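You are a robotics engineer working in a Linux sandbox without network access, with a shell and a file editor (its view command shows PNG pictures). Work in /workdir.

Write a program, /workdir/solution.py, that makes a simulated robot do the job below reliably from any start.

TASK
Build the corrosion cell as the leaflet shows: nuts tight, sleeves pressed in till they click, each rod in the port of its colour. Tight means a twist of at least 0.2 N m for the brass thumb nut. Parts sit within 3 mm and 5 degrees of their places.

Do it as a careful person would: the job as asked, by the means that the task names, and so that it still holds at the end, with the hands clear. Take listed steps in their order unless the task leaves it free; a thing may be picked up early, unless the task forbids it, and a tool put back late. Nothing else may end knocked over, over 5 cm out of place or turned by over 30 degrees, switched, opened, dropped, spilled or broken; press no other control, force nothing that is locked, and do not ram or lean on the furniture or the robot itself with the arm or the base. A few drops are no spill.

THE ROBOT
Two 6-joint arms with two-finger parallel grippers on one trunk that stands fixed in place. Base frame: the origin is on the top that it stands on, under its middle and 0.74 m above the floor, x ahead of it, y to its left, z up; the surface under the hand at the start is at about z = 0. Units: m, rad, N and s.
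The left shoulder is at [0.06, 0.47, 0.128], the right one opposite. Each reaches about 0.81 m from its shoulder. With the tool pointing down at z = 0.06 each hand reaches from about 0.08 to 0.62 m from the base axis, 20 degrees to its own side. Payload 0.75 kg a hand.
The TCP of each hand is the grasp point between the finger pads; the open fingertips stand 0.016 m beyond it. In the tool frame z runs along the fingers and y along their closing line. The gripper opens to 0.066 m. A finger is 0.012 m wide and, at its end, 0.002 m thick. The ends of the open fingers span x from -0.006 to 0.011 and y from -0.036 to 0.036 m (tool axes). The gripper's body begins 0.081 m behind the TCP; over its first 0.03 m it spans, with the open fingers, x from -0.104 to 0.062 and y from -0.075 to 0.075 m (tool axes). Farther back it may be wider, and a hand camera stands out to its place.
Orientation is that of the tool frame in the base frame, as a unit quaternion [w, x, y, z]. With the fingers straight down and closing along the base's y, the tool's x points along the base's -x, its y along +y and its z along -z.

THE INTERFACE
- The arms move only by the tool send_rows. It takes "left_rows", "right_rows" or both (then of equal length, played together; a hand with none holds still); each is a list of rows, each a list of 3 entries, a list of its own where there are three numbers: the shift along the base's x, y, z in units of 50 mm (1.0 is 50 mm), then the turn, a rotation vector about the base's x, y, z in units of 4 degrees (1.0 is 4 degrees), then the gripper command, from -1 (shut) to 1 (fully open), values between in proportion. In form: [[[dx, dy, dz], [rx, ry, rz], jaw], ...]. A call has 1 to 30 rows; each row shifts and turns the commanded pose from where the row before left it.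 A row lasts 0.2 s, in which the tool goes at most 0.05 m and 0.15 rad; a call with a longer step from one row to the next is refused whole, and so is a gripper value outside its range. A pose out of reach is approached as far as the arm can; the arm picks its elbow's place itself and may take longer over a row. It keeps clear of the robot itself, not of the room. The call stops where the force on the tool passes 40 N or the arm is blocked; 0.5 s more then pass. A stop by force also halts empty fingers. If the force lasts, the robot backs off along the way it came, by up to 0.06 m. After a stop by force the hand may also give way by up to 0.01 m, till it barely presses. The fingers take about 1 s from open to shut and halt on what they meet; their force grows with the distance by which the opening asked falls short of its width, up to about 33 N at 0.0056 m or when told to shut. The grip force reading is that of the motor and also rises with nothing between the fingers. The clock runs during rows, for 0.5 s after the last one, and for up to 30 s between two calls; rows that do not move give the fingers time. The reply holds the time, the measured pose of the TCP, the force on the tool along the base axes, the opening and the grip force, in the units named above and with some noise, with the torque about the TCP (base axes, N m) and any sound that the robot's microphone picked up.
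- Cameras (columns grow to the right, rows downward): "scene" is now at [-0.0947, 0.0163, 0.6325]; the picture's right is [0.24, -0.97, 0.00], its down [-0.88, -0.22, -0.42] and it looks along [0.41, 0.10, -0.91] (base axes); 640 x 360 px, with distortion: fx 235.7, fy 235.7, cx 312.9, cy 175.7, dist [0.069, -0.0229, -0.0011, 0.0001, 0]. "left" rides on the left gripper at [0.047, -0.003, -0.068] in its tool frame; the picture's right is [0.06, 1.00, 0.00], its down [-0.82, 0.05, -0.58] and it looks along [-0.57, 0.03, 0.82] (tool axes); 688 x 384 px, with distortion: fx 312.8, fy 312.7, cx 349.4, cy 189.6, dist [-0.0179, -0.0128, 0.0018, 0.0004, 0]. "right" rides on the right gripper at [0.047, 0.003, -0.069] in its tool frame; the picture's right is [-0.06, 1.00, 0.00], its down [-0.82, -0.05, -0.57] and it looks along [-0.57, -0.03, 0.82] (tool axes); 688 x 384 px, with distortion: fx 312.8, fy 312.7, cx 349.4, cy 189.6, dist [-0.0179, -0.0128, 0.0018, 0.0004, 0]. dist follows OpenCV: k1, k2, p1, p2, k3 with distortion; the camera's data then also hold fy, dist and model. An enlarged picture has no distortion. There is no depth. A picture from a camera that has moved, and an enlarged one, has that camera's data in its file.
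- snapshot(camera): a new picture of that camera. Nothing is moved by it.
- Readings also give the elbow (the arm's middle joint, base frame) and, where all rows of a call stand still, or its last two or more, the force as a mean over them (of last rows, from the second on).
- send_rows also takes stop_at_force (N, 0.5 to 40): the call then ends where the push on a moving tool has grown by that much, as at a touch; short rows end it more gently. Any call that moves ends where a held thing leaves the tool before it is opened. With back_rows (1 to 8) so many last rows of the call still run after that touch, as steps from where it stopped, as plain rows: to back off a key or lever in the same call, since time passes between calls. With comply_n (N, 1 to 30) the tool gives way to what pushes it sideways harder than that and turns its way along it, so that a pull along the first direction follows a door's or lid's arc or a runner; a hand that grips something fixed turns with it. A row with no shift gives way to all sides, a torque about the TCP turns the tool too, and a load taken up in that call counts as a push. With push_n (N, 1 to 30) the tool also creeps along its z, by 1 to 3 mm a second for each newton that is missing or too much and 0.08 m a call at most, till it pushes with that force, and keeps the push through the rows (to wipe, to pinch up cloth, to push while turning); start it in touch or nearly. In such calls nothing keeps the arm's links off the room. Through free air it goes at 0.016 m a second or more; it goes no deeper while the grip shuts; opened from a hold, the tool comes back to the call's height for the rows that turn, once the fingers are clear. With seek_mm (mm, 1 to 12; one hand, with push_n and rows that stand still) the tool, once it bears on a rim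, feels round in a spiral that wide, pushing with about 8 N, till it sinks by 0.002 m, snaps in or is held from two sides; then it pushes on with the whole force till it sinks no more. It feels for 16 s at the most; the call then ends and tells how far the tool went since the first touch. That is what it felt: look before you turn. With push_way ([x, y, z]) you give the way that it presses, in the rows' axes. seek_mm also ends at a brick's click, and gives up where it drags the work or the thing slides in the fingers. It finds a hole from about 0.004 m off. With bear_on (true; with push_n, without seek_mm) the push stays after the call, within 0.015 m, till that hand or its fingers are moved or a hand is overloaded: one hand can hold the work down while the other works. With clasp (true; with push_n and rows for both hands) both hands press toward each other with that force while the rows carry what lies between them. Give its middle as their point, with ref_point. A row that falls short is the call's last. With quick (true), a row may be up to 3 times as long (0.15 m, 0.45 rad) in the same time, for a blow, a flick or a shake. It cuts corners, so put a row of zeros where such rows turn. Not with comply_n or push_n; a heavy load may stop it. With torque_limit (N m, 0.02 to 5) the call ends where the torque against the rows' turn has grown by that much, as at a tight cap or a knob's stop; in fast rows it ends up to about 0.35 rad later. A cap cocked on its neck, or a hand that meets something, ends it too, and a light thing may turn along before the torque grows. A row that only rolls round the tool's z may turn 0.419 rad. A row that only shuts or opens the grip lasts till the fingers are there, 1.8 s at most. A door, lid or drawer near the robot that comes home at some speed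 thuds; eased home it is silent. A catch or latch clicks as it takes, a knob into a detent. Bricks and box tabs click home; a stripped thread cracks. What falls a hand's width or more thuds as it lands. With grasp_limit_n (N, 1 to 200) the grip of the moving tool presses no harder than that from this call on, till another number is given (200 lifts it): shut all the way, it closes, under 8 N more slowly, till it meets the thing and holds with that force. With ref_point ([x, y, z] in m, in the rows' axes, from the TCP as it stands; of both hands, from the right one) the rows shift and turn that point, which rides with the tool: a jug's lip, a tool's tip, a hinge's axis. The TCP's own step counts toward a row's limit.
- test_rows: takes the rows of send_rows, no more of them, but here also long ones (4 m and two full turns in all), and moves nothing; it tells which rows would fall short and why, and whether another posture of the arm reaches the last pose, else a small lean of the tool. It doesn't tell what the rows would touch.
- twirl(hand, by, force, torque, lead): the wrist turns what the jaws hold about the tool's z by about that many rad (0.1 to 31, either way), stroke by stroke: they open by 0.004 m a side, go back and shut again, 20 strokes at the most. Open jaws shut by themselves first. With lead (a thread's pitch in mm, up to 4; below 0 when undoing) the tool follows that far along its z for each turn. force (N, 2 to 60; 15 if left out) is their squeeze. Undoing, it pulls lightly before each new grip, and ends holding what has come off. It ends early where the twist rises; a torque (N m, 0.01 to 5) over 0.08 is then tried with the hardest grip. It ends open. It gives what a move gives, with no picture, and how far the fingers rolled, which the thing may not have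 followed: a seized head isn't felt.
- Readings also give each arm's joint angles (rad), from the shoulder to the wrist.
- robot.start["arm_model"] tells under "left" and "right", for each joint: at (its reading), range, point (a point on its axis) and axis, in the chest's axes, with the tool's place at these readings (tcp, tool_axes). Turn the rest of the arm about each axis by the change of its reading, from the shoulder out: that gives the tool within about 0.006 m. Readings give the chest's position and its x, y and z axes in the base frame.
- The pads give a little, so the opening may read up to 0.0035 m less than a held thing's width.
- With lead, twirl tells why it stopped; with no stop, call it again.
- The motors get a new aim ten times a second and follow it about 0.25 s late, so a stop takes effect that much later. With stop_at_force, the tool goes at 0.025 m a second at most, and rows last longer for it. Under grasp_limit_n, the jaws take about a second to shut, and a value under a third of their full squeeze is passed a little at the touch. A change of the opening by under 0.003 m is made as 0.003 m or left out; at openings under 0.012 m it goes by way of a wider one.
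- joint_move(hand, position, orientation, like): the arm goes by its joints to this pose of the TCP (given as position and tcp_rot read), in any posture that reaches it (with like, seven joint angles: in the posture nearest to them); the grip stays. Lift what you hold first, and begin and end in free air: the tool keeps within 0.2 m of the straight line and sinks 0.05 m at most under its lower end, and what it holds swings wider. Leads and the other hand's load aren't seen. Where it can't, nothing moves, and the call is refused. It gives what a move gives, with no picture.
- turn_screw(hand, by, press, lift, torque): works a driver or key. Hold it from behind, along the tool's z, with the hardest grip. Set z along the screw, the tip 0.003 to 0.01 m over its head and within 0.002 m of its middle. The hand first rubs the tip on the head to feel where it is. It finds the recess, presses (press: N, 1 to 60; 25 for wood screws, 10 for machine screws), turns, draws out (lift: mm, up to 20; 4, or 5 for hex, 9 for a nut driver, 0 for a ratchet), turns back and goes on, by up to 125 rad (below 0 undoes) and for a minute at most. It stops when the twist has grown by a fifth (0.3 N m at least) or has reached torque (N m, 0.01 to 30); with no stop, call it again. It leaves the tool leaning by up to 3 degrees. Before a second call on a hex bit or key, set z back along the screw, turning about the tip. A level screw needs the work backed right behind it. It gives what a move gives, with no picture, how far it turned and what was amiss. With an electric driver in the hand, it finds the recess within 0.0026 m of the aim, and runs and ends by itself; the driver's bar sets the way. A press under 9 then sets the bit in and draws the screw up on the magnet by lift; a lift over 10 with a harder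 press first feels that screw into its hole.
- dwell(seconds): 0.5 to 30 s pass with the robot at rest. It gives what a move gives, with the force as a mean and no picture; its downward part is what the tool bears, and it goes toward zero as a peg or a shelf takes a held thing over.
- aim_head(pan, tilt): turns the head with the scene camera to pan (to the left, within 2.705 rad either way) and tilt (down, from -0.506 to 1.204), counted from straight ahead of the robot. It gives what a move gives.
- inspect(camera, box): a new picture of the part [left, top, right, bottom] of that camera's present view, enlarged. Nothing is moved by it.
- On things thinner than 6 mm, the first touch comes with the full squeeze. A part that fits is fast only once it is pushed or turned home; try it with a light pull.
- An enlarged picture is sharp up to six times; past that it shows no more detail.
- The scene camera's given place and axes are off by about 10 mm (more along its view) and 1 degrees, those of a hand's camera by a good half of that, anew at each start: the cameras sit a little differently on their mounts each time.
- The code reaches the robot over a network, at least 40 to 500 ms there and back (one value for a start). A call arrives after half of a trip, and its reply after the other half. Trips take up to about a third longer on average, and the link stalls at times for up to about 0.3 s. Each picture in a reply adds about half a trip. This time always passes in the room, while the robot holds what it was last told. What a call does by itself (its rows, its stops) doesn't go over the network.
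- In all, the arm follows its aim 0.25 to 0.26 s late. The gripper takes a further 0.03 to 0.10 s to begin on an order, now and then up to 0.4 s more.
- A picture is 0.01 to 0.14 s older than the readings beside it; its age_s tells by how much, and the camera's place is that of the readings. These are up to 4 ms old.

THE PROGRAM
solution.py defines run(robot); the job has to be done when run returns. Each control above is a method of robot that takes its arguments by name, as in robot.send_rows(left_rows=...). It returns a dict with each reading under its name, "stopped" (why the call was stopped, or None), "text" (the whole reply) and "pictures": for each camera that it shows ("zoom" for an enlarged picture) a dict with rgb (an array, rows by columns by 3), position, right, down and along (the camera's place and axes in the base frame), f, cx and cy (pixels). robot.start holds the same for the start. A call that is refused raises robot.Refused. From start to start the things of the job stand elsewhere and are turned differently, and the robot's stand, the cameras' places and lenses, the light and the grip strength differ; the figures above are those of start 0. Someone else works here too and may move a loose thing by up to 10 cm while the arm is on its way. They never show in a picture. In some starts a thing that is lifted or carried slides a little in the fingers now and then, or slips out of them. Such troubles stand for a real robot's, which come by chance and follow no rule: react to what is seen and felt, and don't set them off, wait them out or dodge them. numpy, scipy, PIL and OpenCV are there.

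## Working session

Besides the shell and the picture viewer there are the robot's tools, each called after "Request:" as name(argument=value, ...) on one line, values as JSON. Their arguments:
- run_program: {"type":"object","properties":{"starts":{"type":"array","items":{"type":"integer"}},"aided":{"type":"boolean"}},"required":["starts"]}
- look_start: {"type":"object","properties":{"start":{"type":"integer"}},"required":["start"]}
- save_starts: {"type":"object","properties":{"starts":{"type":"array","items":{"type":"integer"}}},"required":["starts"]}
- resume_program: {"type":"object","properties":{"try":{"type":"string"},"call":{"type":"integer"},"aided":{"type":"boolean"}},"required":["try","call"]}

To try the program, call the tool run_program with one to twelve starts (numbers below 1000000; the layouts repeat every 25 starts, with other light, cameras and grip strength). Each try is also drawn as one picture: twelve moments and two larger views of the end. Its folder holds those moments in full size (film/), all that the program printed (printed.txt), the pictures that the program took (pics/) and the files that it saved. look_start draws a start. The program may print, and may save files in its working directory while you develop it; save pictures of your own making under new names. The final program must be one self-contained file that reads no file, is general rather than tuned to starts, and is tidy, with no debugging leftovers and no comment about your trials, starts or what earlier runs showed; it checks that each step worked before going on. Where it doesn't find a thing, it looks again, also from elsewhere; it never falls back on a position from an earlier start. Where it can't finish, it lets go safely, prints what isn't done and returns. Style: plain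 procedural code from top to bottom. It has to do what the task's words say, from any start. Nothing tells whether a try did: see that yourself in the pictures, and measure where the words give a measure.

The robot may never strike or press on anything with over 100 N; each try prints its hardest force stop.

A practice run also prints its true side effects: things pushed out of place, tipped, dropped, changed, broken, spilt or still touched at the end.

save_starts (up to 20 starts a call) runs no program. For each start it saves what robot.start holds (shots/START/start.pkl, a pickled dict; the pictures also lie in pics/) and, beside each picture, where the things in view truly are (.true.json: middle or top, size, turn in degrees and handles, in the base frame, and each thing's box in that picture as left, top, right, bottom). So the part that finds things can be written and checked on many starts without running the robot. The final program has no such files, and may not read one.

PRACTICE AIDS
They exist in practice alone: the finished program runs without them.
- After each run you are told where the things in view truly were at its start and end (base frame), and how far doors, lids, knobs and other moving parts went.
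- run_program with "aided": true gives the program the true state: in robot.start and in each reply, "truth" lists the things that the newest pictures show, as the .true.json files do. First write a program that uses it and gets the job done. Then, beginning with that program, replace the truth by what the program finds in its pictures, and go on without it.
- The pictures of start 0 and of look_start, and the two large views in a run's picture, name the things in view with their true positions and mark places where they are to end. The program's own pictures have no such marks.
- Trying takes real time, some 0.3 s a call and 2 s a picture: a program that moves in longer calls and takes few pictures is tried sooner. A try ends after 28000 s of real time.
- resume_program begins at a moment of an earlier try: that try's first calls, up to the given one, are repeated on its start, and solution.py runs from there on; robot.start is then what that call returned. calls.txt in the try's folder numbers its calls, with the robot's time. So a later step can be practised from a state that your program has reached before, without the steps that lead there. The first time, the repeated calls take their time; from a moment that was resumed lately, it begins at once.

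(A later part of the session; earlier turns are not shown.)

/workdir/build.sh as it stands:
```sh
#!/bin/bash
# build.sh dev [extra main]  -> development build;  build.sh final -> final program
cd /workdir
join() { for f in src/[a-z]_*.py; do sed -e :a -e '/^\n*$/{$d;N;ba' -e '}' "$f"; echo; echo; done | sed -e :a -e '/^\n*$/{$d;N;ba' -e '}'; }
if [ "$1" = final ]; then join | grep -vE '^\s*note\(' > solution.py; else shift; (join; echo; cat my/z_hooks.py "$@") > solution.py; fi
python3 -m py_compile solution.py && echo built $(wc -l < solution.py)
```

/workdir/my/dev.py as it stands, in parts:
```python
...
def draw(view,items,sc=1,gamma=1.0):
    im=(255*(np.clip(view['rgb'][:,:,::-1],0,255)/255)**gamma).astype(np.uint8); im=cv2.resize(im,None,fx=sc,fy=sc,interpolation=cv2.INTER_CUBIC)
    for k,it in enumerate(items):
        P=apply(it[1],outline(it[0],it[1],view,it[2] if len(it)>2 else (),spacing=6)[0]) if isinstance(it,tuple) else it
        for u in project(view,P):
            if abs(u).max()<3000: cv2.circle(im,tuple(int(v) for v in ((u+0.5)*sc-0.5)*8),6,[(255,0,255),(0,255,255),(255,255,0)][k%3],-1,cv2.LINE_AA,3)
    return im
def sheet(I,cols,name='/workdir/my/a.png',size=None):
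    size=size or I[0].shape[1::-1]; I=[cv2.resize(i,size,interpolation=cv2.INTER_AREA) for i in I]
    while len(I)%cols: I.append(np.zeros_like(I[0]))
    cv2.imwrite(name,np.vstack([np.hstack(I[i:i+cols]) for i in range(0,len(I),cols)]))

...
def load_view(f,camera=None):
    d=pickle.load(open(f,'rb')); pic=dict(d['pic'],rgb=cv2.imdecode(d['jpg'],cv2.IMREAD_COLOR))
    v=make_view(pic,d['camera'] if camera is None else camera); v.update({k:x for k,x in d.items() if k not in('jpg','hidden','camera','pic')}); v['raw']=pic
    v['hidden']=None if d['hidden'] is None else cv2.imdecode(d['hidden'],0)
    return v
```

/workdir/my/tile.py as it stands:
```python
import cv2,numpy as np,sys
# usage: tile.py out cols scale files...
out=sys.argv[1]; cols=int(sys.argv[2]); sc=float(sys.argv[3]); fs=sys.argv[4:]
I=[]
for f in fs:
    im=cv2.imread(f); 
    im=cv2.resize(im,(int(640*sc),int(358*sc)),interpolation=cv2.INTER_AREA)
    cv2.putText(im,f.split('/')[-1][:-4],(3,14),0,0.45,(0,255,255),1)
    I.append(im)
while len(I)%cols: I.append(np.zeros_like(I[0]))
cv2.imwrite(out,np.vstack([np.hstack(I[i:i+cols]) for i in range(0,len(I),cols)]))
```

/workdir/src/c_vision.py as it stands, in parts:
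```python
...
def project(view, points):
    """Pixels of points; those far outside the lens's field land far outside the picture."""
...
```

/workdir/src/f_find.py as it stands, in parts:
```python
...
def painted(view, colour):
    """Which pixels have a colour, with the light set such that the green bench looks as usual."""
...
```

```bash
cd /workdir && cp -r src my/backup/src_040 && ./build.sh dev
```

```text
built 2412
```

Request:
run_program(starts=[50,51,52,53,54,55,56,58,59,60,62,63])

```text
start 50: the program ran to its end; ended at 1480 s after 868 calls; force stops 0; side effects: none; picture: runs/040_start50/film.png
truly, at the start (base frame, m): cell stand middle [0.163, -0.066, 0.06], turned -65.0 degrees; glass jar middle [0.121, 0.155, 0.041], turned -83.0 degrees; orange rim gasket middle [0.361, 0.117, 0.006], turned -66.0 degrees; white cell lid middle [0.322, 0.402, 0.014], turned -25.0 degrees; green specimen rod middle [0.38, -0.273, 0.077], turned -90.0 degrees; purple gas tube middle [0.38, -0.365, 0.068], turned -90.0 degrees; red graphite rod middle [0.38, -0.135, 0.068], turned -90.0 degrees; red graphite rod middle [0.38, -0.319, 0.068], turned -90.0 degrees; blue reference electrode middle [0.38, -0.227, 0.068], turned -90.0 degrees; yellow temperature probe middle [0.38, -0.181, 0.068], turned -90.0 degrees; brass thumb nut middle [0.26, -0.205, 0.008], turned -141.0 degrees; brass thumb nut middle [0.178, -0.325, 0.008], turned -135.0 degrees; brass thumb nut middle [0.279, -0.296, 0.008], turned -71.0 degrees; black port sleeve middle [0.235, -0.438, 0.012], turned -91.0 degrees; black port sleeve middle [0.202, -0.208, 0.012], turned -50.0 degrees; black port sleeve middle [0.059, -0.3, 0.012], turned 76.0 degrees
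truly, at the end (base frame, m): cell stand middle [0.164, -0.072, 0.06], turned -69.0 degrees; glass jar middle [0.164, -0.071, 0.05], turned -29.0 degrees; white cell lid middle [0.164, -0.072, 0.108], turned -69.0 degrees; green specimen rod middle [0.164, -0.071, 0.101], turned -88.0 degrees; purple gas tube middle [0.195, -0.06, 0.092], turned 91.0 degrees; red graphite rod middle [0.163, -0.038, 0.092], turned 127.0 degrees; red graphite rod middle [0.185, -0.097, 0.092], turned -62.0 degrees; blue reference electrode middle [0.133, -0.063, 0.092], turned -144.0 degrees; yellow temperature probe middle [0.147, -0.099, 0.092], turned -122.0 degrees; brass thumb nut middle [0.149, -0.135, 0.111], turned -146.0 degrees; brass thumb nut middle [0.225, -0.048, 0.111], turned -152.0 degrees; brass thumb nut middle [0.11, -0.036, 0.111], turned -59.0 degrees; black port sleeve middle [0.185, -0.097, 0.107], turned -2.0 degrees; black port sleeve middle [0.195, -0.06, 0.107], turned -83.0 degrees; black port sleeve middle [0.146, -0.099, 0.107], turned 69.0 degrees; black port sleeve middle [0.163, -0.039, 0.107], turned -7.0 degrees
The cell is built.
calls 868 clock 1480 real 2367

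start 51: the program ran to its end; ended at 1637 s after 847 calls; force stops 0; side effects: none; picture: runs/040_start51/film.png
truly, at the start (base frame, m): cell stand middle [0.174, -0.001, 0.06], turned -103.0 degrees; glass jar middle [0.088, 0.167, 0.041], turned -83.0 degrees; orange rim gasket middle [0.25, 0.19, 0.006], turned -68.0 degrees; white cell lid middle [0.233, 0.389, 0.014], turned 152.0 degrees; green specimen rod middle [0.293, -0.315, 0.077], turned -86.0 degrees; purple gas tube middle [0.299, -0.407, 0.068], turned -86.0 degrees; red graphite rod middle [0.284, -0.177, 0.068], turned -86.0 degrees; red graphite rod middle [0.296, -0.361, 0.068], turned -86.0 degrees; blue reference electrode middle [0.29, -0.269, 0.068], turned -86.0 degrees; yellow temperature probe middle [0.287, -0.223, 0.068], turned -86.0 degrees; brass thumb nut middle [0.062, -0.158, 0.008], turned -109.0 degrees; brass thumb nut middle [0.224, -0.471, 0.008], turned -143.0 degrees; brass thumb nut middle [0.128, -0.179, 0.008], turned 120.0 degrees; black port sleeve middle [0.109, -0.322, 0.012], turned 56.0 degrees; black port sleeve middle [0.316, -0.041, 0.012], turned -126.0 degrees; black port sleeve middle [0.152, -0.13, 0.012], turned -1.0 degrees
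truly, at the end (base frame, m): cell stand middle [0.174, 0.0, 0.06], turned -103.0 degrees; glass jar middle [0.175, 0.0, 0.05], turned -49.0 degrees; orange rim gasket middle [0.175, 0.0, 0.088], turned -116.0 degrees; white cell lid middle [0.174, 0.0, 0.108], turned -103.0 degrees; green specimen rod middle [0.174, 0.0, 0.101], turned -90.0 degrees; purple gas tube middle [0.206, -0.007, 0.092], turned 61.0 degrees; red graphite rod middle [0.191, 0.029, 0.092], turned -114.0 degrees; red graphite rod middle [0.177, -0.032, 0.092], turned 61.0 degrees; blue reference electrode middle [0.152, 0.025, 0.092], turned -10.0 degrees; yellow temperature probe middle [0.144, -0.013, 0.092], turned -164.0 degrees; brass thumb nut middle [0.149, 0.06, 0.111], turned 53.0 degrees; brass thumb nut middle [0.126, -0.044, 0.111], turned -91.0 degrees; brass thumb nut middle [0.237, -0.015, 0.111], turned -16.0 degrees; black port sleeve middle [0.206, -0.007, 0.107], turned -7.0 degrees; black port sleeve middle [0.174, 0.0, 0.125], turned 0.0 degrees; black port sleeve middle [0.177, -0.033, 0.107], turned 6.0 degrees
The cell is built.
calls 847 clock 1637 real 2473

start 52: the program ran to its end; ended at 1523 s after 857 calls; force stops 0; side effects: none; picture: runs/040_start52/film.png
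truly, at the start (base frame, m): cell stand middle [0.326, -0.06, 0.06], turned -88.0 degrees; glass jar middle [0.158, -0.043, 0.041], turned -8.0 degrees; orange rim gasket middle [0.406, 0.137, 0.006], turned -106.0 degrees; white cell lid middle [0.314, 0.32, 0.014], turned -18.0 degrees; green specimen rod middle [0.409, -0.319, 0.077], turned -94.0 degrees; purple gas tube middle [0.403, -0.41, 0.068], turned -94.0 degrees; red graphite rod middle [0.419, -0.181, 0.068], turned -94.0 degrees; red graphite rod middle [0.406, -0.364, 0.068], turned -94.0 degrees; blue reference electrode middle [0.412, -0.273, 0.068], turned -94.0 degrees; yellow temperature probe middle [0.415, -0.227, 0.068], turned -94.0 degrees; brass thumb nut middle [0.188, -0.137, 0.008], turned 78.0 degrees; brass thumb nut middle [0.139, -0.234, 0.008], turned -49.0 degrees; brass thumb nut middle [0.28, -0.341, 0.008], turned -164.0 degrees; black port sleeve middle [0.448, -0.062, 0.012], turned -96.0 degrees; black port sleeve middle [0.273, -0.182, 0.012], turned 177.0 degrees; black port sleeve middle [0.487, -0.466, 0.012], turned -170.0 degrees
truly, at the end (base frame, m): cell stand middle [0.326, -0.06, 0.06], turned -88.0 degrees; glass jar middle [0.326, -0.061, 0.05], turned -60.0 degrees; white cell lid middle [0.327, -0.06, 0.108], turned -89.0 degrees; green specimen rod middle [0.326, -0.06, 0.101], turned -108.0 degrees; purple gas tube middle [0.36, -0.059, 0.092], turned -113.0 degrees; red graphite rod middle [0.336, -0.029, 0.092], turned -102.0 degrees; red graphite rod middle [0.338, -0.091, 0.092], turned 73.0 degrees; blue reference electrode middle [0.3, -0.041, 0.092], turned -132.0 degrees; yellow temperature probe middle [0.3, -0.08, 0.092], turned -133.0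 degrees; brass thumb nut middle [0.288, -0.008, 0.111], turned -12.0 degrees; brass thumb nut middle [0.391, -0.059, 0.111], turned -122.0 degrees; brass thumb nut middle [0.29, -0.115, 0.111], turned 165.0 degrees; black port sleeve middle [0.36, -0.06, 0.107], turned 146.0 degrees; black port sleeve middle [0.3, -0.08, 0.107], turned -152.0 degrees; black port sleeve middle [0.336, -0.029, 0.107], turned -109.0 degrees; black port sleeve middle [0.327, -0.06, 0.125], turned 163.0 degrees
The cell is built.
calls 857 clock 1522 real 2349

start 53: the program ran to its end; ended at 1507 s after 887 calls; force stops 0; side effects: none; picture: runs/040_start53/film.png
truly, at the start (base frame, m): cell stand middle [0.201, 0.011, 0.06], turned 84.0 degrees; glass jar middle [0.195, 0.169, 0.041], turned -81.0 degrees; orange rim gasket middle [0.365, 0.076, 0.006], turned 80.0 degrees; white cell lid middle [0.446, 0.364, 0.014], turned 111.0 degrees; green specimen rod middle [0.357, -0.321, 0.077], turned -92.0 degrees; purple gas tube middle [0.354, -0.413, 0.068], turned -92.0 degrees; red graphite rod middle [0.36, -0.183, 0.068], turned -92.0 degrees; red graphite rod middle [0.355, -0.367, 0.068], turned -92.0 degrees; blue reference electrode middle [0.358, -0.275, 0.068], turned -92.0 degrees; yellow temperature probe middle [0.359, -0.229, 0.068], turned -92.0 degrees; brass thumb nut middle [0.054, -0.152, 0.008], turned -156.0 degrees; brass thumb nut middle [0.241, -0.142, 0.008], turned -91.0 degrees; brass thumb nut middle [0.424, -0.313, 0.008], turned -32.0 degrees; black port sleeve middle [0.366, -0.116, 0.012], turned -125.0 degrees; black port sleeve middle [0.119, -0.283, 0.012], turned 152.0 degrees; black port sleeve middle [0.184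, -0.309, 0.012], turned 141.0 degrees
truly, at the end (base frame, m): cell stand middle [0.201, 0.01, 0.06], turned 84.0 degrees; glass jar middle [0.2, 0.01, 0.05], turned -24.0 degrees; orange rim gasket middle [0.2, 0.01, 0.088], turned 83.0 degrees; white cell lid middle [0.201, 0.01, 0.108], turned 83.0 degrees; green specimen rod middle [0.2, 0.01, 0.101], turned -92.0 degrees; purple gas tube middle [0.168, 0.013, 0.092], turned -92.0 degrees; red graphite rod middle [0.187, -0.02, 0.092], turned -116.0 degrees; red graphite rod middle [0.194, 0.042, 0.092], turned -65.0 degrees; blue reference electrode middle [0.225, -0.013, 0.092], turned 8.0 degrees; yellow temperature probe middle [0.229, 0.026, 0.092], turned -157.0 degrees; brass thumb nut middle [0.136, 0.017, 0.111], turned 179.0 degrees; brass thumb nut middle [0.232, -0.047, 0.111], turned -98.0 degrees; brass thumb nut middle [0.244, 0.059, 0.111], turned -168.0 degrees; black port sleeve middle [0.168, 0.013, 0.107], turned -155.0 degrees; black port sleeve middle [0.201, 0.01, 0.125], turned 156.0 degrees; black port sleeve middle [0.194, 0.042, 0.107], turned 46.0 degrees
Trouble: the jar has slid far in the fingers
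Trouble: the left arm was stopped on its way: stopped in row 6 (left hand): the held thing left the tool; the commanded pose is now the measured one
Trouble: the lid is not where it was
The cell is built.
calls 887 clock 1507 real 2305

start 54: the program ran to its end; ended at 1443 s after 432 calls; force stops 0; side effects: none; picture: runs/040_start54/film.png
truly, at the start (base frame, m): cell stand middle [0.242, -0.028, 0.06], turned -92.0 degrees; glass jar middle [0.167, 0.173, 0.041], turned -104.0 degrees; orange rim gasket middle [0.354, 0.145, 0.006], turned -102.0 degrees; white cell lid middle [0.286, 0.358, 0.014], turned 43.0 degrees; green specimen rod middle [0.388, -0.201, 0.077], turned -89.0 degrees; purple gas tube middle [0.389, -0.293, 0.068], turned -89.0 degrees; red graphite rod middle [0.385, -0.063, 0.068], turned -89.0 degrees; red graphite rod middle [0.388, -0.247, 0.068], turned -89.0 degrees; blue reference electrode middle [0.387, -0.155, 0.068], turned -89.0 degrees; yellow temperature probe middle [0.386, -0.109, 0.068], turned -89.0 degrees; brass thumb nut middle [0.309, -0.187, 0.008], turned -150.0 degrees; brass thumb nut middle [0.378, -0.375, 0.008], turned 164.0 degrees; brass thumb nut middle [0.168, -0.333, 0.008], turned 53.0 degrees; black port sleeve middle [0.126, -0.077, 0.012], turned 99.0 degrees; black port sleeve middle [0.393, -0.506, 0.012], turned -110.0 degrees; black port sleeve middle [0.547, -0.245, 0.012], turned 79.0 degrees
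truly, at the end (base frame, m): cell stand middle [0.242, -0.028, 0.06], turned -92.0 degrees; glass jar middle [0.167, 0.173, 0.041], turned -104.0 degrees; orange rim gasket middle [0.354, 0.145, 0.006], turned -102.0 degrees; white cell lid middle [0.286, 0.358, 0.014], turned 43.0 degrees; green specimen rod middle [0.388, -0.201, 0.077], turned -89.0 degrees; purple gas tube middle [0.389, -0.293, 0.068], turned -89.0 degrees; red graphite rod middle [0.385, -0.063, 0.068], turned -89.0 degrees; red graphite rod middle [0.388, -0.247, 0.068], turned -89.0 degrees; blue reference electrode middle [0.387, -0.155, 0.068], turned -89.0 degrees; yellow temperature probe middle [0.386, -0.109, 0.068], turned -89.0 degrees; brass thumb nut middle [0.309, -0.187, 0.008], turned -150.0 degrees; brass thumb nut middle [0.378, -0.375, 0.008], turned 164.0 degrees; brass thumb nut middle [0.168, -0.333, 0.008], turned 53.0 degrees; black port sleeve middle [0.126, -0.077, 0.012], turned 99.0 degrees; black port sleeve middle [0.393, -0.506, 0.012], turned -110.0 degrees; black port sleeve middle [0.547, -0.245, 0.012], turned 79.0 degrees
Trouble: not to be found: lid, green rod, red rod, red rod, yellow rod, blue rod, purple rod
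Trouble: not to be found: green rod, red rod, red rod, purple rod
Trouble: the lid is not where it was
Trouble: not to be found: lid
Trouble: not to be found: lid
Stopped: a step failed 5 times
Not done: jar not in place, gasket not in place, lid not in place, nut not in place, nut not in place, nut not in place, sleeve not in place, sleeve not in place, sleeve not in place, sleeve not in place, sleeve not in place, sleeve not in place, green rod not in place, red rod not in place, red rod not in place, yellow rod not in place, blue rod not in place, purple rod not in place
calls 432 clock 1443 real 2407

start 55: the program ran to its end; ended at 1544 s after 861 calls; force stops 0; side effects: none; picture: runs/040_start55/film.png
truly, at the start (base frame, m): cell stand middle [0.157, 0.018, 0.06], turned -106.0 degrees; glass jar middle [0.395, 0.381, 0.041], turned -134.0 degrees; orange rim gasket middle [0.349, 0.078, 0.006], turned 78.0 degrees; white cell lid middle [0.208, 0.265, 0.014], turned -79.0 degrees; green specimen rod middle [0.391, -0.258, 0.077], turned -91.0 degrees; purple gas tube middle [0.39, -0.35, 0.068], turned -91.0 degrees; red graphite rod middle [0.393, -0.12, 0.068], turned -91.0 degrees; red graphite rod middle [0.39, -0.304, 0.068], turned -91.0 degrees; blue reference electrode middle [0.392, -0.212, 0.068], turned -91.0 degrees; yellow temperature probe middle [0.392, -0.166, 0.068], turned -91.0 degrees; brass thumb nut middle [0.455, -0.451, 0.008], turned -9.0 degrees; brass thumb nut middle [0.128, -0.119, 0.008], turned 106.0 degrees; brass thumb nut middle [0.352, -0.421, 0.008], turned 6.0 degrees; black port sleeve middle [0.318, -0.029, 0.012], turned -155.0 degrees; black port sleeve middle [0.303, -0.373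, 0.012], turned -134.0 degrees; black port sleeve middle [0.282, -0.094, 0.012], turned -172.0 degrees
truly, at the end (base frame, m): cell stand middle [0.157, 0.018, 0.06], turned -106.0 degrees; glass jar middle [0.156, 0.019, 0.05], turned -180.0 degrees; orange rim gasket middle [0.156, 0.019, 0.088], turned -2.0 degrees; white cell lid middle [0.156, 0.018, 0.108], turned -106.0 degrees; green specimen rod middle [0.156, 0.019, 0.101], turned -92.0 degrees; purple gas tube middle [0.188, 0.009, 0.092], turned 27.0 degrees; red graphite rod middle [0.175, 0.045, 0.092], turned -128.0 degrees; red graphite rod middle [0.157, -0.014, 0.092], turned -103.0 degrees; blue reference electrode middle [0.136, 0.045, 0.092], turned -12.0 degrees; yellow temperature probe middle [0.126, 0.007, 0.092], turned -162.0 degrees; brass thumb nut middle [0.106, -0.023, 0.111], turned 8.0 degrees; brass thumb nut middle [0.136, 0.08, 0.111], turned 15.0 degrees; brass thumb nut middle [0.219, 0.0, 0.111], turned 151.0 degrees; black port sleeve middle [0.175, 0.045, 0.107], turned 104.0 degrees; black port sleeve middle [0.157, -0.015, 0.107], turned -26.0 degrees; black port sleeve middle [0.188, 0.009, 0.107], turned -123.0 degrees
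Trouble: the right camera does not see its fingers
The cell is built.
calls 861 clock 1544 real 2466

start 56: the program ran to its end; ended at 1500 s after 889 calls; force stops 0; side effects: none; picture: runs/040_start56/film.png
truly, at the start (base frame, m): cell stand middle [0.307, -0.006, 0.06], turned -97.0 degrees; glass jar middle [0.142, 0.143, 0.041], turned -95.0 degrees; orange rim gasket middle [0.362, 0.163, 0.006], turned -81.0 degrees; white cell lid middle [0.271, 0.365, 0.014], turned -132.0 degrees; green specimen rod middle [0.38, -0.273, 0.077], turned -90.0 degrees; purple gas tube middle [0.38, -0.365, 0.068], turned -90.0 degrees; red graphite rod middle [0.38, -0.135, 0.068], turned -90.0 degrees; red graphite rod middle [0.38, -0.319, 0.068], turned -90.0 degrees; blue reference electrode middle [0.38, -0.227, 0.068], turned -90.0 degrees; yellow temperature probe middle [0.38, -0.181, 0.068], turned -90.0 degrees; brass thumb nut middle [0.362, -0.488, 0.008], turned -20.0 degrees; brass thumb nut middle [0.314, -0.423, 0.008], turned -35.0 degrees; brass thumb nut middle [0.266, -0.151, 0.008], turned 106.0 degrees; black port sleeve middle [0.217, -0.134, 0.012], turned -89.0 degrees; black port sleeve middle [0.18, -0.093, 0.012], turned 58.0 degrees; black port sleeve middle [0.143, -0.173, 0.012], turned 13.0 degrees
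truly, at the end (base frame, m): cell stand middle [0.308, -0.006, 0.06], turned -97.0 degrees; glass jar middle [0.308, -0.006, 0.05], turned -52.0 degrees; white cell lid middle [0.308, -0.006, 0.108], turned -97.0 degrees; green specimen rod middle [0.308, -0.006, 0.101], turned -111.0 degrees; purple gas tube middle [0.341, -0.011, 0.092], turned -106.0 degrees; red graphite rod middle [0.314, -0.039, 0.092], turned -106.0 degrees; red graphite rod middle [0.322, 0.024, 0.092], turned 58.0 degrees; blue reference electrode middle [0.284, 0.017, 0.092], turned -127.0 degrees; yellow temperature probe middle [0.279, -0.022, 0.092], turned -151.0 degrees; brass thumb nut middle [0.264, -0.055, 0.111], turned 26.0 degrees; brass thumb nut middle [0.277, 0.051, 0.111], turned 16.0 degrees; brass thumb nut middle [0.372, -0.015, 0.111], turned 86.0 degrees; black port sleeve middle [0.341, -0.011, 0.107], turned -166.0 degrees; black port sleeve middle [0.322, 0.023, 0.107], turned 152.0 degrees; black port sleeve middle [0.279, -0.022, 0.107], turned -9.0 degrees; black port sleeve middle [0.314, -0.039, 0.107], turned 123.0 degrees
The cell is built.
calls 889 clock 1500 real 2371

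start 58: the program ran to its end; ended at 1483 s after 849 calls; force stops 0; side effects: none; picture: runs/040_start58/film.png
truly, at the start (base frame, m): cell stand middle [0.279, 0.002, 0.06], turned -5.0 degrees; glass jar middle [0.284, 0.18, 0.041], turned -65.0 degrees; orange rim gasket middle [0.432, 0.207, 0.006], turned -86.0 degrees; white cell lid middle [0.326, 0.382, 0.014], turned 174.0 degrees; green specimen rod middle [0.394, -0.308, 0.077], turned -93.0 degrees; purple gas tube middle [0.388, -0.4, 0.068], turned -93.0 degrees; red graphite rod middle [0.401, -0.171, 0.068], turned -93.0 degrees; red graphite rod middle [0.391, -0.354, 0.068], turned -93.0 degrees; blue reference electrode middle [0.396, -0.262, 0.068], turned -93.0 degrees; yellow temperature probe middle [0.399, -0.216, 0.068], turned -93.0 degrees; brass thumb nut middle [0.358, -0.504, 0.008], turned -88.0 degrees; brass thumb nut middle [0.281, -0.306, 0.008], turned 49.0 degrees; brass thumb nut middle [0.293, -0.167, 0.008], turned -159.0 degrees; black port sleeve middle [0.251, -0.375, 0.012], turned -37.0 degrees; black port sleeve middle [0.467, -0.324, 0.012], turned 2.0 degrees; black port sleeve middle [0.405, 0.023, 0.012], turned 118.0 degrees
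truly, at the end (base frame, m): cell stand middle [0.278, 0.001, 0.06], turned -5.0 degrees; glass jar middle [0.278, 0.002, 0.05], turned -129.0 degrees; white cell lid middle [0.278, 0.002, 0.108], turned -6.0 degrees; green specimen rod middle [0.278, 0.002, 0.101], turned -108.0 degrees; purple gas tube middle [0.281, 0.035, 0.092], turned -41.0 degrees; red graphite rod middle [0.248, 0.015, 0.092], turned -176.0 degrees; red graphite rod middle [0.311, 0.009, 0.092], turned 4.0 degrees; blue reference electrode middle [0.256, -0.023, 0.092], turned -83.0 degrees; yellow temperature probe middle [0.295, -0.027, 0.092], turned -87.0 degrees; brass thumb nut middle [0.328, -0.041, 0.111], turned -79.0 degrees; brass thumb nut middle [0.222, -0.031, 0.111], turned 85.0 degrees; brass thumb nut middle [0.284, 0.066, 0.111], turned 108.0 degrees; black port sleeve middle [0.248, 0.015, 0.107], turned 52.0 degrees; black port sleeve middle [0.278, 0.002, 0.125], turned -72.0 degrees; black port sleeve middle [0.281, 0.034, 0.107], turned -127.0 degrees; black port sleeve middle [0.31, 0.009, 0.107], turned 22.0 degrees
The cell is built.
calls 849 clock 1483 real 2238

start 59: the program ran to its end; ended at 1673 s after 866 calls; force stops 0; side effects: none; picture: runs/040_start59/film.png
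truly, at the start (base frame, m): cell stand middle [0.186, 0.011, 0.06], turned 96.0 degrees; glass jar middle [0.207, 0.177, 0.041], turned -103.0 degrees; orange rim gasket middle [0.354, 0.181, 0.006], turned -102.0 degrees; white cell lid middle [0.305, 0.372, 0.014], turned -60.0 degrees; green specimen rod middle [0.361, -0.3, 0.077], turned -89.0 degrees; purple gas tube middle [0.362, -0.392, 0.068], turned -89.0 degrees; red graphite rod middle [0.359, -0.162, 0.068], turned -89.0 degrees; red graphite rod middle [0.362, -0.346, 0.068], turned -89.0 degrees; blue reference electrode middle [0.36, -0.254, 0.068], turned -89.0 degrees; yellow temperature probe middle [0.36, -0.208, 0.068], turned -89.0 degrees; brass thumb nut middle [0.324, 0.062, 0.008], turned -56.0 degrees; brass thumb nut middle [0.295, -0.486, 0.008], turned 164.0 degrees; brass thumb nut middle [0.424, -0.265, 0.008], turned -3.0 degrees; black port sleeve middle [0.393, -0.027, 0.012], turned -151.0 degrees; black port sleeve middle [0.344, -0.024, 0.012], turned 65.0 degrees; black port sleeve middle [0.475, -0.383, 0.012], turned -136.0 degrees
truly, at the end (base frame, m): cell stand middle [0.186, 0.011, 0.06], turned 96.0 degrees; glass jar middle [0.186, 0.011, 0.05], turned 177.0 degrees; white cell lid middle [0.186, 0.01, 0.108], turned 96.0 degrees; green specimen rod middle [0.186, 0.01, 0.101], turned -99.0 degrees; purple gas tube middle [0.153, 0.007, 0.092], turned -94.0 degrees; red graphite rod middle [0.179, -0.022, 0.092], turned -105.0 degrees; red graphite rod middle [0.173, 0.041, 0.092], turned 106.0 degrees; blue reference electrode middle [0.214, -0.006, 0.092], turned 31.0 degrees; yellow temperature probe middle [0.211, 0.032, 0.092], turned -145.0 degrees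; brass thumb nut middle [0.218, 0.067, 0.111], turned -103.0 degrees; brass thumb nut middle [0.228, -0.039, 0.111], turned 177.0 degrees; brass thumb nut middle [0.121, 0.004, 0.111], turned -26.0 degrees; black port sleeve middle [0.186, 0.01, 0.125], turned -126.0 degrees; black port sleeve middle [0.173, 0.04, 0.107], turned 120.0 degrees; black port sleeve middle [0.179, -0.022, 0.107], turned -71.0 degrees; black port sleeve middle [0.153, 0.007, 0.107], turned 26.0 degrees
The cell is built.
calls 866 clock 1673 real 2524

start 60: the program ran to its end; ended at 2437 s after 1216 calls; force stops 0; side effects: none; picture: runs/040_start60/film.png
truly, at the start (base frame, m): cell stand middle [0.165, -0.029, 0.06], turned 168.0 degrees; glass jar middle [0.198, 0.162, 0.041], turned -71.0 degrees; orange rim gasket middle [0.359, 0.186, 0.006], turned -109.0 degrees; white cell lid middle [0.256, 0.371, 0.014], turned 97.0 degrees; green specimen rod middle [0.348, -0.269, 0.077], turned -97.0 degrees; purple gas tube middle [0.336, -0.36, 0.068], turned -97.0 degrees; red graphite rod middle [0.365, -0.132, 0.068], turned -97.0 degrees; red graphite rod middle [0.342, -0.315, 0.068], turned -97.0 degrees; blue reference electrode middle [0.354, -0.223, 0.068], turned -97.0 degrees; yellow temperature probe middle [0.359, -0.178, 0.068], turned -97.0 degrees; brass thumb nut middle [0.461, -0.289, 0.008], turned -121.0 degrees; brass thumb nut middle [0.535, -0.268, 0.008], turned 122.0 degrees; brass thumb nut middle [0.259, -0.167, 0.008], turned 108.0 degrees; black port sleeve middle [0.256, -0.421, 0.012], turned 96.0 degrees; black port sleeve middle [0.171, -0.213, 0.012], turned 94.0 degrees; black port sleeve middle [0.325, 0.031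, 0.012], turned -135.0 degrees
truly, at the end (base frame, m): cell stand middle [0.165, -0.03, 0.06], turned 167.0 degrees; white cell lid middle [0.166, -0.03, 0.108], turned 167.0 degrees; green specimen rod middle [0.166, -0.03, 0.101], turned -90.0 degrees; purple gas tube middle [0.158, -0.062, 0.092], turned -130.0 degrees; red graphite rod middle [0.133, -0.033, 0.092], turned -145.0 degrees; red graphite rod middle [0.194, -0.047, 0.092], turned -50.0 degrees; blue reference electrode middle [0.19, -0.009, 0.092], turned 50.0 degrees; yellow temperature probe middle [0.153, 0.0, 0.092], turned 150.0 degrees; brass thumb nut middle [0.225, -0.005, 0.111], turned -55.0 degrees; brass thumb nut middle [0.122, 0.018, 0.111], turned 169.0 degrees; brass thumb nut middle [0.151, -0.093, 0.111], turned 61.0 degrees; black port sleeve middle [0.194, -0.047, 0.107], turned -142.0 degrees; black port sleeve middle [0.158, -0.063, 0.107], turned 110.0 degrees; black port sleeve middle [0.19, -0.009, 0.107], turned -163.0 degrees; black port sleeve middle [0.153, 0.0, 0.107], turned -118.0 degrees; black port sleeve middle [0.133, -0.033, 0.107], turned -20.0 degrees
Trouble: the purple rod is not where it was
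Trouble: the purple rod is not where it was
Trouble: the purple rod is not where it was
Trouble: the purple rod is not where it was
Trouble: the purple rod is not where it was
Trouble: the purple rod is not where it was
Trouble: the purple rod does not sit in its place
Trouble: not to be found: purple rod
Trouble: not to be found: purple rod
Trouble: not to be found: purple rod
Stopped: a step failed 10 times
Not done: purple rod not in place
calls 1216 clock 2437 real 3280

start 62: the program ran to its end; ended at 1615 s after 898 calls; force stops 0; side effects: none; picture: runs/040_start62/film.png
truly, at the start (base frame, m): cell stand middle [0.33, -0.05, 0.06], turned -90.0 degrees; glass jar middle [0.213, 0.118, 0.041], turned -95.0 degrees; orange rim gasket middle [0.406, 0.12, 0.006], turned -65.0 degrees; white cell lid middle [0.312, 0.323, 0.014], turned 29.0 degrees; green specimen rod middle [0.411, -0.335, 0.077], turned -88.0 degrees; purple gas tube middle [0.414, -0.427, 0.068], turned -88.0 degrees; red graphite rod middle [0.407, -0.197, 0.068], turned -88.0 degrees; red graphite rod middle [0.413, -0.381, 0.068], turned -88.0 degrees; blue reference electrode middle [0.41, -0.289, 0.068], turned -88.0 degrees; yellow temperature probe middle [0.409, -0.243, 0.068], turned -88.0 degrees; brass thumb nut middle [0.328, -0.422, 0.008], turned -8.0 degrees; brass thumb nut middle [0.479, -0.281, 0.008], turned -179.0 degrees; brass thumb nut middle [0.441, -0.076, 0.008], turned -104.0 degrees; black port sleeve middle [0.209, -0.465, 0.012], turned 168.0 degrees; black port sleeve middle [0.202, -0.011, 0.012], turned 102.0 degrees; black port sleeve middle [0.097, -0.225, 0.012], turned -125.0 degrees
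truly, at the end (base frame, m): cell stand middle [0.33, -0.051, 0.06], turned -91.0 degrees; glass jar middle [0.33, -0.052, 0.05], turned -48.0 degrees; white cell lid middle [0.33, -0.052, 0.108], turned -91.0 degrees; green specimen rod middle [0.33, -0.052, 0.101], turned -109.0 degrees; purple gas tube middle [0.363, -0.052, 0.092], turned -90.0 degrees; red graphite rod middle [0.341, -0.02, 0.092], turned -105.0 degrees; red graphite rod middle [0.34, -0.083, 0.092], turned 75.0 degrees; blue reference electrode middle [0.304, -0.032, 0.092], turned -125.0 degrees; yellow temperature probe middle [0.303, -0.07, 0.092], turned -139.0 degrees; brass thumb nut middle [0.395, -0.052, 0.111], turned 87.0 degrees; brass thumb nut middle [0.293, 0.003, 0.111], turned -15.0 degrees; brass thumb nut middle [0.292, -0.104, 0.111], turned -21.0 degrees; black port sleeve middle [0.341, -0.02, 0.107], turned -83.0 degrees; black port sleeve middle [0.304, -0.032, 0.107], turned -94.0 degrees; black port sleeve middle [0.33, -0.052, 0.125], turned -146.0 degrees; black port sleeve middle [0.363, -0.052, 0.107], turned -139.0 degrees
The cell is built.
calls 898 clock 1615 real 2364

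start 63: the program ran to its end; ended at 2124 s after 1130 calls; force stops 0; side effects: none; picture: runs/040_start63/film.png
truly, at the start (base frame, m): cell stand middle [0.33, 0.0, 0.06], turned -90.0 degrees; glass jar middle [0.15, 0.142, 0.041], turned -61.0 degrees; orange rim gasket middle [0.391, 0.158, 0.006], turned -80.0 degrees; white cell lid middle [0.369, 0.351, 0.014], turned -45.0 degrees; green specimen rod middle [0.413, -0.28, 0.077], turned -82.0 degrees; purple gas tube middle [0.426, -0.371, 0.068], turned -82.0 degrees; red graphite rod middle [0.393, -0.143, 0.068], turned -82.0 degrees; red graphite rod middle [0.419, -0.325, 0.068], turned -82.0 degrees; blue reference electrode middle [0.406, -0.234, 0.068], turned -82.0 degrees; yellow temperature probe middle [0.4, -0.189, 0.068], turned -82.0 degrees; brass thumb nut middle [0.453, 0.028, 0.008], turned -74.0 degrees; brass thumb nut middle [0.568, -0.234, 0.008], turned -37.0 degrees; brass thumb nut middle [0.305, -0.174, 0.008], turned 173.0 degrees; black port sleeve middle [0.155, -0.004, 0.012], turned 126.0 degrees; black port sleeve middle [0.276, -0.385, 0.012], turned 156.0 degrees; black port sleeve middle [0.276, -0.29, 0.012], turned 116.0 degrees
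truly, at the end (base frame, m): cell stand middle [0.331, 0.0, 0.06], turned -89.0 degrees; glass jar middle [0.331, 0.0, 0.05], turned -5.0 degrees; white cell lid middle [0.331, -0.001, 0.108], turned -89.0 degrees; green specimen rod middle [0.331, 0.0, 0.101], turned -111.0 degrees; purple gas tube middle [0.364, 0.0, 0.092], turned -78.0 degrees; red graphite rod middle [0.34, 0.031, 0.092], turned 61.0 degrees; red graphite rod middle [0.342, -0.031, 0.092], turned 78.0 degrees; blue reference electrode middle [0.304, 0.019, 0.092], turned -107.0 degrees; yellow temperature probe middle [0.305, -0.02, 0.092], turned -151.0 degrees; brass thumb nut middle [0.295, -0.054, 0.111], turned 74.0 degrees; brass thumb nut middle [0.292, 0.052, 0.111], turned -120.0 degrees; brass thumb nut middle [0.396, 0.001, 0.111], turned 142.0 degrees; black port sleeve middle [0.304, 0.018, 0.107], turned 157.0 degrees; black port sleeve middle [0.305, -0.02, 0.107], turned -165.0 degrees; black port sleeve middle [0.331, -0.001, 0.125], turned 136.0 degrees; black port sleeve middle [0.364, 0.0, 0.107], turned 178.0 degrees
Trouble: the left arm was stopped on its way: stopped in row 8 (left hand): the held thing left the tool; the commanded pose is now the measured one
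Trouble: no hand can bring the nut to its place
Trouble: no hand can bring the nut to its place
Trouble: no hand can bring the nut to its place
Trouble: no hand can bring the nut to its place
Trouble: no hand can bring the nut to its place
Trouble: the left arm was stopped on its way: stopped in row 30 (left hand): the held thing left the tool; the commanded pose is now the measured one
The cell is built.
calls 1130 clock 2124 real 3140
```

```bash
cd /workdir; head -c 2500 runs/040_start54/log.txt | cut -c1-150; python3 my/tile.py my/a.png 2 0.45 runs/040_start54/dbg/001_scene.jpg runs/040_start60/dbg/001_scene.jpg; ls runs/040_start54/dbg | head -12
```

```text
[0|0|0] STEP clear_the_view [] 
[8|12|9] STEP calibrate_all [] 
[18|12|18] scene view #1
[18|12|59] range 0.06
[18|12|68]   placing [ -34. -232.] -2.0 0.77
[18|12|72]   spot lid [ 558. -234.] (582.1 -230.7 2.2 | tilt -0.9 -0.1 yaw 0.2) 0.19
[18|12|74]   spot lid [262. 472.] (242.0 467.8 -0.6 | tilt -0.1 0.2 yaw 0.0) 0.06
[18|12|76]   spot lid [ 552. -486.] (571.6 -482.4 1.7 | tilt 0.0 0.5 yaw 0.4) 0.13
[18|12|79]   spot lid [374.  44.] (379.2 32.7 -0.9 | tilt 0.4 -0.5 yaw 0.7) 0.11
[18|12|112]   placing [ 374. -212.] 6.0 0.48
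[18|12|116]   spot nut [ 308. -178.] (311.4 -179.8 -2.8 | tilt 0.0 -0.1 yaw 0.0) 0.77
[18|12|117]   spot nut [ 368. -354.] (369.4 -355.4 -0.5 | tilt 0.1 -0.1 yaw 0.0) 0.58
[18|12|117]   spot nut [ 444. -246.] (437.2 -247.4 0.6 | tilt 0.0 -0.0 yaw -0.0) 0.18
[18|12|118]   spot nut [ 462. -128.] (468.9 -134.9 -0.1 | tilt -0.1 -0.0 yaw -0.0) 0.40
[18|12|119]   spot nut [334. -58.] (341.2 -53.6 -1.9 | tilt 0.0 0.0 yaw -0.0) 0.42
[18|12|119]   spot nut [ 446. -152.] (449.6 -147.5 -1.5 | tilt -0.0 -0.1 yaw -0.0) 0.35
[18|12|120]   spot nut [ 444. -198.] (439.4 -209.9 -1.8 | tilt -0.1 -0.1 yaw 0.0) 0.24
[18|12|120]   spot nut [ 442. -296.] (445.6 -296.3 1.7 | tilt 0.0 0.0 yaw 0.0) 0.20
[18|12|121]   spot nut [330. 322.] (329.1 321.1 -3.5 | tilt 0.1 0.3 yaw -0.0) 0.49
[18|12|121]   spot nut [ 468. -156.] (464.7 -156.9 -1.1 | tilt -0.0 -0.0 yaw 0.0) 0.15
[18|12|122]   spot nut [ 472. -260.] (474.0 -262.4 -0.2 | tilt -0.0 -0.1 yaw -0.0) 0.12
[18|12|122]   spot nut [638. 524.] (638.5 525.7 2.3 | tilt -0.0 0.0 yaw -0.0) 0.25
[18|12|123]   spot nut [ 612. -548.] (606.3 -550.7 0.9 | tilt -0.0 -0.0 yaw -0.0) 0.19
[18|12|124]   spot nut [476. 194.] (479.1 195.9 1.5 | tilt -0.1 0.0 yaw 0.0) 0.48
[18|12|124]   spot nut [ 622. -182.] (630.9 -184.8 1.2 | tilt -0.1 0.0 yaw -0.0) 0.34
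[18|12|125]   spot nut [330. -74.] (327.9 -79.5 0.4 | tilt 0.0 -0.0 yaw 0.0) 0.18
[18|12|125]   spot nut [ 332. -162.] (325.0 -158.2 1.2 | tilt -0.0 -0.0 yaw 0.0) 0.29
[18|12|127]   spot sleeve [ 370. -472.] (379.3 -475.0 3.1 | tilt -0.1 -0.2 yaw -0.0) 0.53
[18|12|127]   spot sleeve [ 522. -236.] (529.7 -239.2 -0.1 | tilt 0.1 0.1 yaw -0.0) 0.55
[18|12|128]   spot sleeve [-30. 388.] (-31.3 394.3 -0.6 | tilt 0.0 0.0 yaw 0.0) 0.27
[18|12|128]   spot sleeve [ 382. -474.] (379.1 -476.9 2.2 | tilt 0.1 0.2 yaw 0.0) 0.63
[18|12|129]   spot sleeve [ 44. 346.] (49.1 349.8 -0.6 | tilt 0.1 0.0 yaw 0.0) 0.36
[18|12|129]   spot sleeve [390. 130.] (396.8 124.2 2.6 | tilt 0.0 -0.0 yaw -0.0) 
001_scene.jpg
001_scene.pkl
002_scene.jpg
002_scene.pkl
003_search.jpg
003_search.pkl
004_search.jpg
004_search.pkl
005_search.jpg
005_search.pkl
006_search.jpg
006_search.pkl
```

View /workdir/my/a.png

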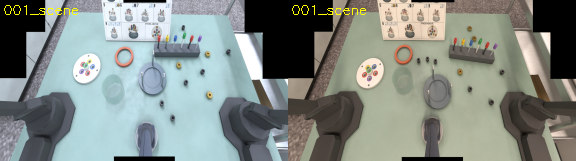

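```bash
cd /workdir && cat my/tile.py; cat > my/t56.py <<'EOF'
exec(open('/workdir/my/dev.py').read())
v=load_view(sys.argv[1]); print(v['size'])
I=[cv2.resize(draw(v,[]),None,fx=0.5,fy=0.5,interpolation=cv2.INTER_AREA)]
for c in sys.argv[2:]:
    m=painted(v,c); I.append(cv2.resize(np.dstack([m*255]*3).astype(np.uint8),I[0].shape[1::-1],interpolation=cv2.INTER_AREA))
few=v['rgb'][::4,::4].reshape(-1,3); green=few[(few[:,1]>1.08*few[:,0])&(few[:,1]>few[:,2])&(few[:,1]>45)]
print(len(few),len(green),np.median(green,0))
for p in [(0.25,0.35,0.01),(0.2,0.3,0.0),(0.15,-0.2,0),(0.5,0.3,0),(0.242,-0.028,0.012)]:
    u=project(v,np.array([p]))[0].astype(int); print(p,v['rgb'][u[1]-3:u[1]+3,u[0]-3:u[0]+3].mean((0,1)),v['hsv'][u[1],u[0]])
sheet(I,2,size=(760,int(760*v['size'][1]/v['size'][0])))
EOF
python3 my/t56.py runs/040_start54/dbg/001_scene.pkl white bench black
```

```text
import cv2,numpy as np,sys
# usage: tile.py out cols scale files...
out=sys.argv[1]; cols=int(sys.argv[2]); sc=float(sys.argv[3]); fs=sys.argv[4:]
I=[]
for f in fs:
    im=cv2.imread(f); 
    im=cv2.resize(im,(int(640*sc),int(358*sc)),interpolation=cv2.INTER_AREA)
    cv2.putText(im,f.split('/')[-1][:-4],(3,14),0,0.45,(0,255,255),1)
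    I.append(im)
while len(I)%cols: I.append(np.zeros_like(I[0]))
cv2.imwrite(out,np.vstack([np.hstack(I[i:i+cols]) for i in range(0,len(I),cols)]))
[2222  958]
133440 265 [ 92.04 140.81 119.79]
(0.25, 0.35, 0.01) [254.14 254.53 254.61] [354.13   0.19   2.23]
(0.2, 0.3, 0.0) [166.79 208.78 213.85] [229.61   0.05   1.55]
(0.15, -0.2, 0) [168.56 210.75 217.71] [232.55   0.06   1.58]
(0.5, 0.3, 0) [159.82 199.82 204.82] [230.9    0.05   1.49]
(0.242, -0.028, 0.012) [141.63 163.43 192.05] [261.68   0.17   1.4 ]
```

View /workdir/my/a.png

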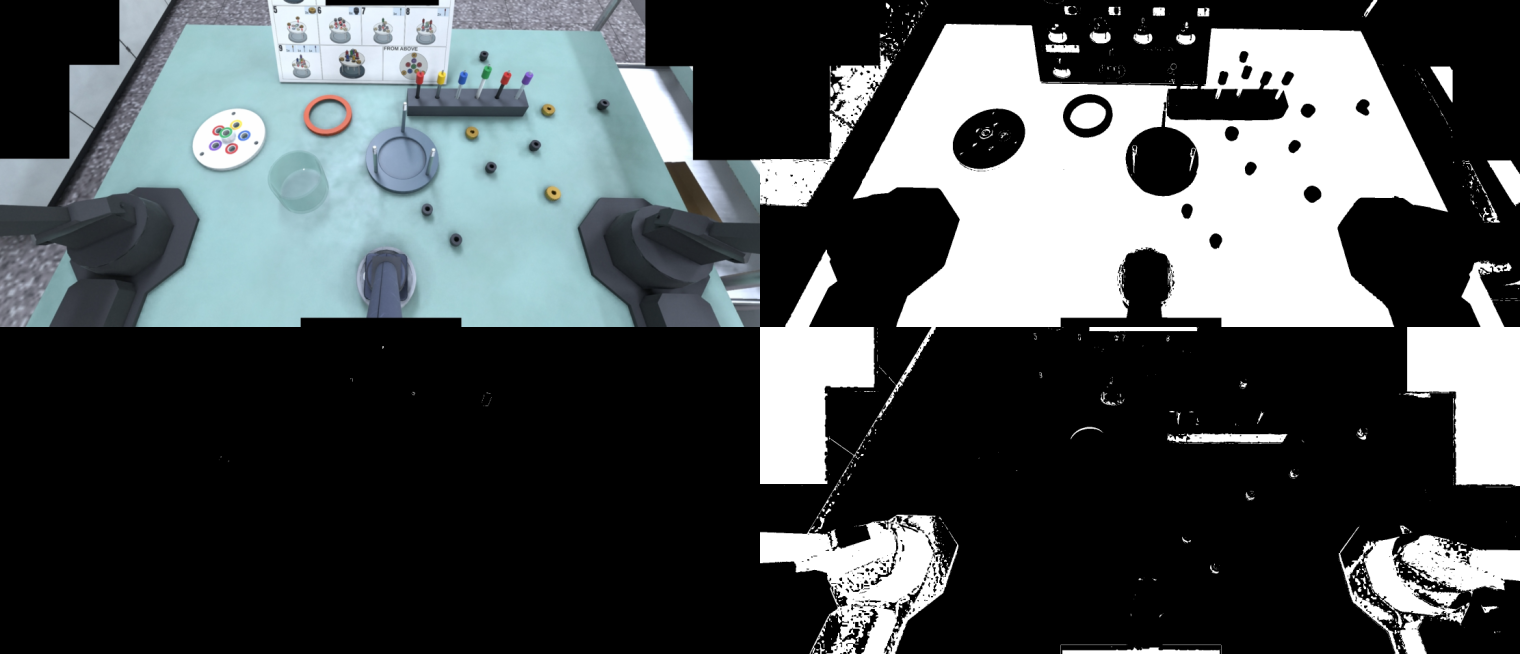

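Request:
save_starts(starts=[100,101,102,103,104,105,106,107,108,109,110,111,112,113,114,115,116,117,118,119])

```text
shots/100: start.pkl, pics/000_scene.true.json, pics/000_right.true.json, pics/000_left.true.json
shots/101: start.pkl, pics/000_scene.true.json, pics/000_right.true.json, pics/000_left.true.json
shots/102: start.pkl, pics/000_scene.true.json, pics/000_right.true.json, pics/000_left.true.json
shots/103: start.pkl, pics/000_scene.true.json, pics/000_right.true.json, pics/000_left.true.json
shots/104: start.pkl, pics/000_scene.true.json, pics/000_right.true.json, pics/000_left.true.json
shots/105: start.pkl, pics/000_scene.true.json, pics/000_right.true.json, pics/000_left.true.json
shots/106: start.pkl, pics/000_scene.true.json, pics/000_right.true.json, pics/000_left.true.json
shots/107: start.pkl, pics/000_scene.true.json, pics/000_right.true.json, pics/000_left.true.json
shots/108: start.pkl, pics/000_scene.true.json, pics/000_right.true.json, pics/000_left.true.json
shots/109: start.pkl, pics/000_scene.true.json, pics/000_right.true.json, pics/000_left.true.json
shots/110: start.pkl, pics/000_scene.true.json, pics/000_right.true.json, pics/000_left.true.json
shots/111: start.pkl, pics/000_scene.true.json, pics/000_right.true.json, pics/000_left.true.json
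shots/112: start.pkl, pics/000_scene.true.json, pics/000_right.true.json, pics/000_left.true.json
shots/113: start.pkl, pics/000_scene.true.json, pics/000_right.true.json, pics/000_left.true.json
shots/114: start.pkl, pics/000_scene.true.json, pics/000_right.true.json, pics/000_left.true.json
shots/115: start.pkl, pics/000_scene.true.json, pics/000_right.true.json, pics/000_left.true.json
shots/116: start.pkl, pics/000_scene.true.json, pics/000_right.true.json, pics/000_left.true.json
shots/117: start.pkl, pics/000_scene.true.json, pics/000_right.true.json, pics/000_left.true.json
shots/118: start.pkl, pics/000_scene.true.json, pics/000_right.true.json, pics/000_left.true.json
shots/119: start.pkl, pics/000_scene.true.json, pics/000_right.true.json, pics/000_left.true.json
```

Request:
save_starts(starts=[125,126,127,128,129,130,131,132,133,134,135,136,137,138,139,140,141,142,143,144])

```text
shots/125: start.pkl, pics/000_scene.true.json, pics/000_right.true.json, pics/000_left.true.json
shots/126: start.pkl, pics/000_scene.true.json, pics/000_right.true.json, pics/000_left.true.json
shots/127: start.pkl, pics/000_scene.true.json, pics/000_right.true.json, pics/000_left.true.json
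shots/128: start.pkl, pics/000_scene.true.json, pics/000_right.true.json, pics/000_left.true.json
shots/129: start.pkl, pics/000_scene.true.json, pics/000_right.true.json, pics/000_left.true.json
shots/130: start.pkl, pics/000_scene.true.json, pics/000_right.true.json, pics/000_left.true.json
shots/131: start.pkl, pics/000_scene.true.json, pics/000_right.true.json, pics/000_left.true.json
shots/132: start.pkl, pics/000_scene.true.json, pics/000_right.true.json, pics/000_left.true.json
shots/133: start.pkl, pics/000_scene.true.json, pics/000_right.true.json, pics/000_left.true.json
shots/134: start.pkl, pics/000_scene.true.json, pics/000_right.true.json, pics/000_left.true.json
shots/135: start.pkl, pics/000_scene.true.json, pics/000_right.true.json, pics/000_left.true.json
shots/136: start.pkl, pics/000_scene.true.json, pics/000_right.true.json, pics/000_left.true.json
shots/137: start.pkl, pics/000_scene.true.json, pics/000_right.true.json, pics/000_left.true.json
shots/138: start.pkl, pics/000_scene.true.json, pics/000_right.true.json, pics/000_left.true.json
shots/139: start.pkl, pics/000_scene.true.json, pics/000_right.true.json, pics/000_left.true.json
shots/140: start.pkl, pics/000_scene.true.json, pics/000_right.true.json, pics/000_left.true.json
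shots/141: start.pkl, pics/000_scene.true.json, pics/000_right.true.json, pics/000_left.true.json
shots/142: start.pkl, pics/000_scene.true.json, pics/000_right.true.json, pics/000_left.true.json
shots/143: start.pkl, pics/000_scene.true.json, pics/000_right.true.json, pics/000_left.true.json
shots/144: start.pkl, pics/000_scene.true.json, pics/000_right.true.json, pics/000_left.true.json
```

Request:
save_starts(starts=[150,151,152,153,154,155,156,157,158,159,160,161,162,163,164,165,166,167,168,169])

```text
shots/150: start.pkl, pics/000_scene.true.json, pics/000_right.true.json, pics/000_left.true.json
shots/151: start.pkl, pics/000_scene.true.json, pics/000_right.true.json, pics/000_left.true.json
shots/152: start.pkl, pics/000_scene.true.json, pics/000_right.true.json, pics/000_left.true.json
shots/153: start.pkl, pics/000_scene.true.json, pics/000_right.true.json, pics/000_left.true.json
shots/154: start.pkl, pics/000_scene.true.json, pics/000_right.true.json, pics/000_left.true.json
shots/155: start.pkl, pics/000_scene.true.json, pics/000_right.true.json, pics/000_left.true.json
shots/156: start.pkl, pics/000_scene.true.json, pics/000_right.true.json, pics/000_left.true.json
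shots/157: start.pkl, pics/000_scene.true.json, pics/000_right.true.json, pics/000_left.true.json
shots/158: start.pkl, pics/000_scene.true.json, pics/000_right.true.json, pics/000_left.true.json
shots/159: start.pkl, pics/000_scene.true.json, pics/000_right.true.json, pics/000_left.true.json
shots/160: start.pkl, pics/000_scene.true.json, pics/000_right.true.json, pics/000_left.true.json
shots/161: start.pkl, pics/000_scene.true.json, pics/000_right.true.json, pics/000_left.true.json
shots/162: start.pkl, pics/000_scene.true.json, pics/000_right.true.json, pics/000_left.true.json
shots/163: start.pkl, pics/000_scene.true.json, pics/000_right.true.json, pics/000_left.true.json
shots/164: start.pkl, pics/000_scene.true.json, pics/000_right.true.json, pics/000_left.true.json
shots/165: start.pkl, pics/000_scene.true.json, pics/000_right.true.json, pics/000_left.true.json
shots/166: start.pkl, pics/000_scene.true.json, pics/000_right.true.json, pics/000_left.true.json
shots/167: start.pkl, pics/000_scene.true.json, pics/000_right.true.json, pics/000_left.true.json
shots/168: start.pkl, pics/000_scene.true.json, pics/000_right.true.json, pics/000_left.true.json
shots/169: start.pkl, pics/000_scene.true.json, pics/000_right.true.json, pics/000_left.true.json
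```

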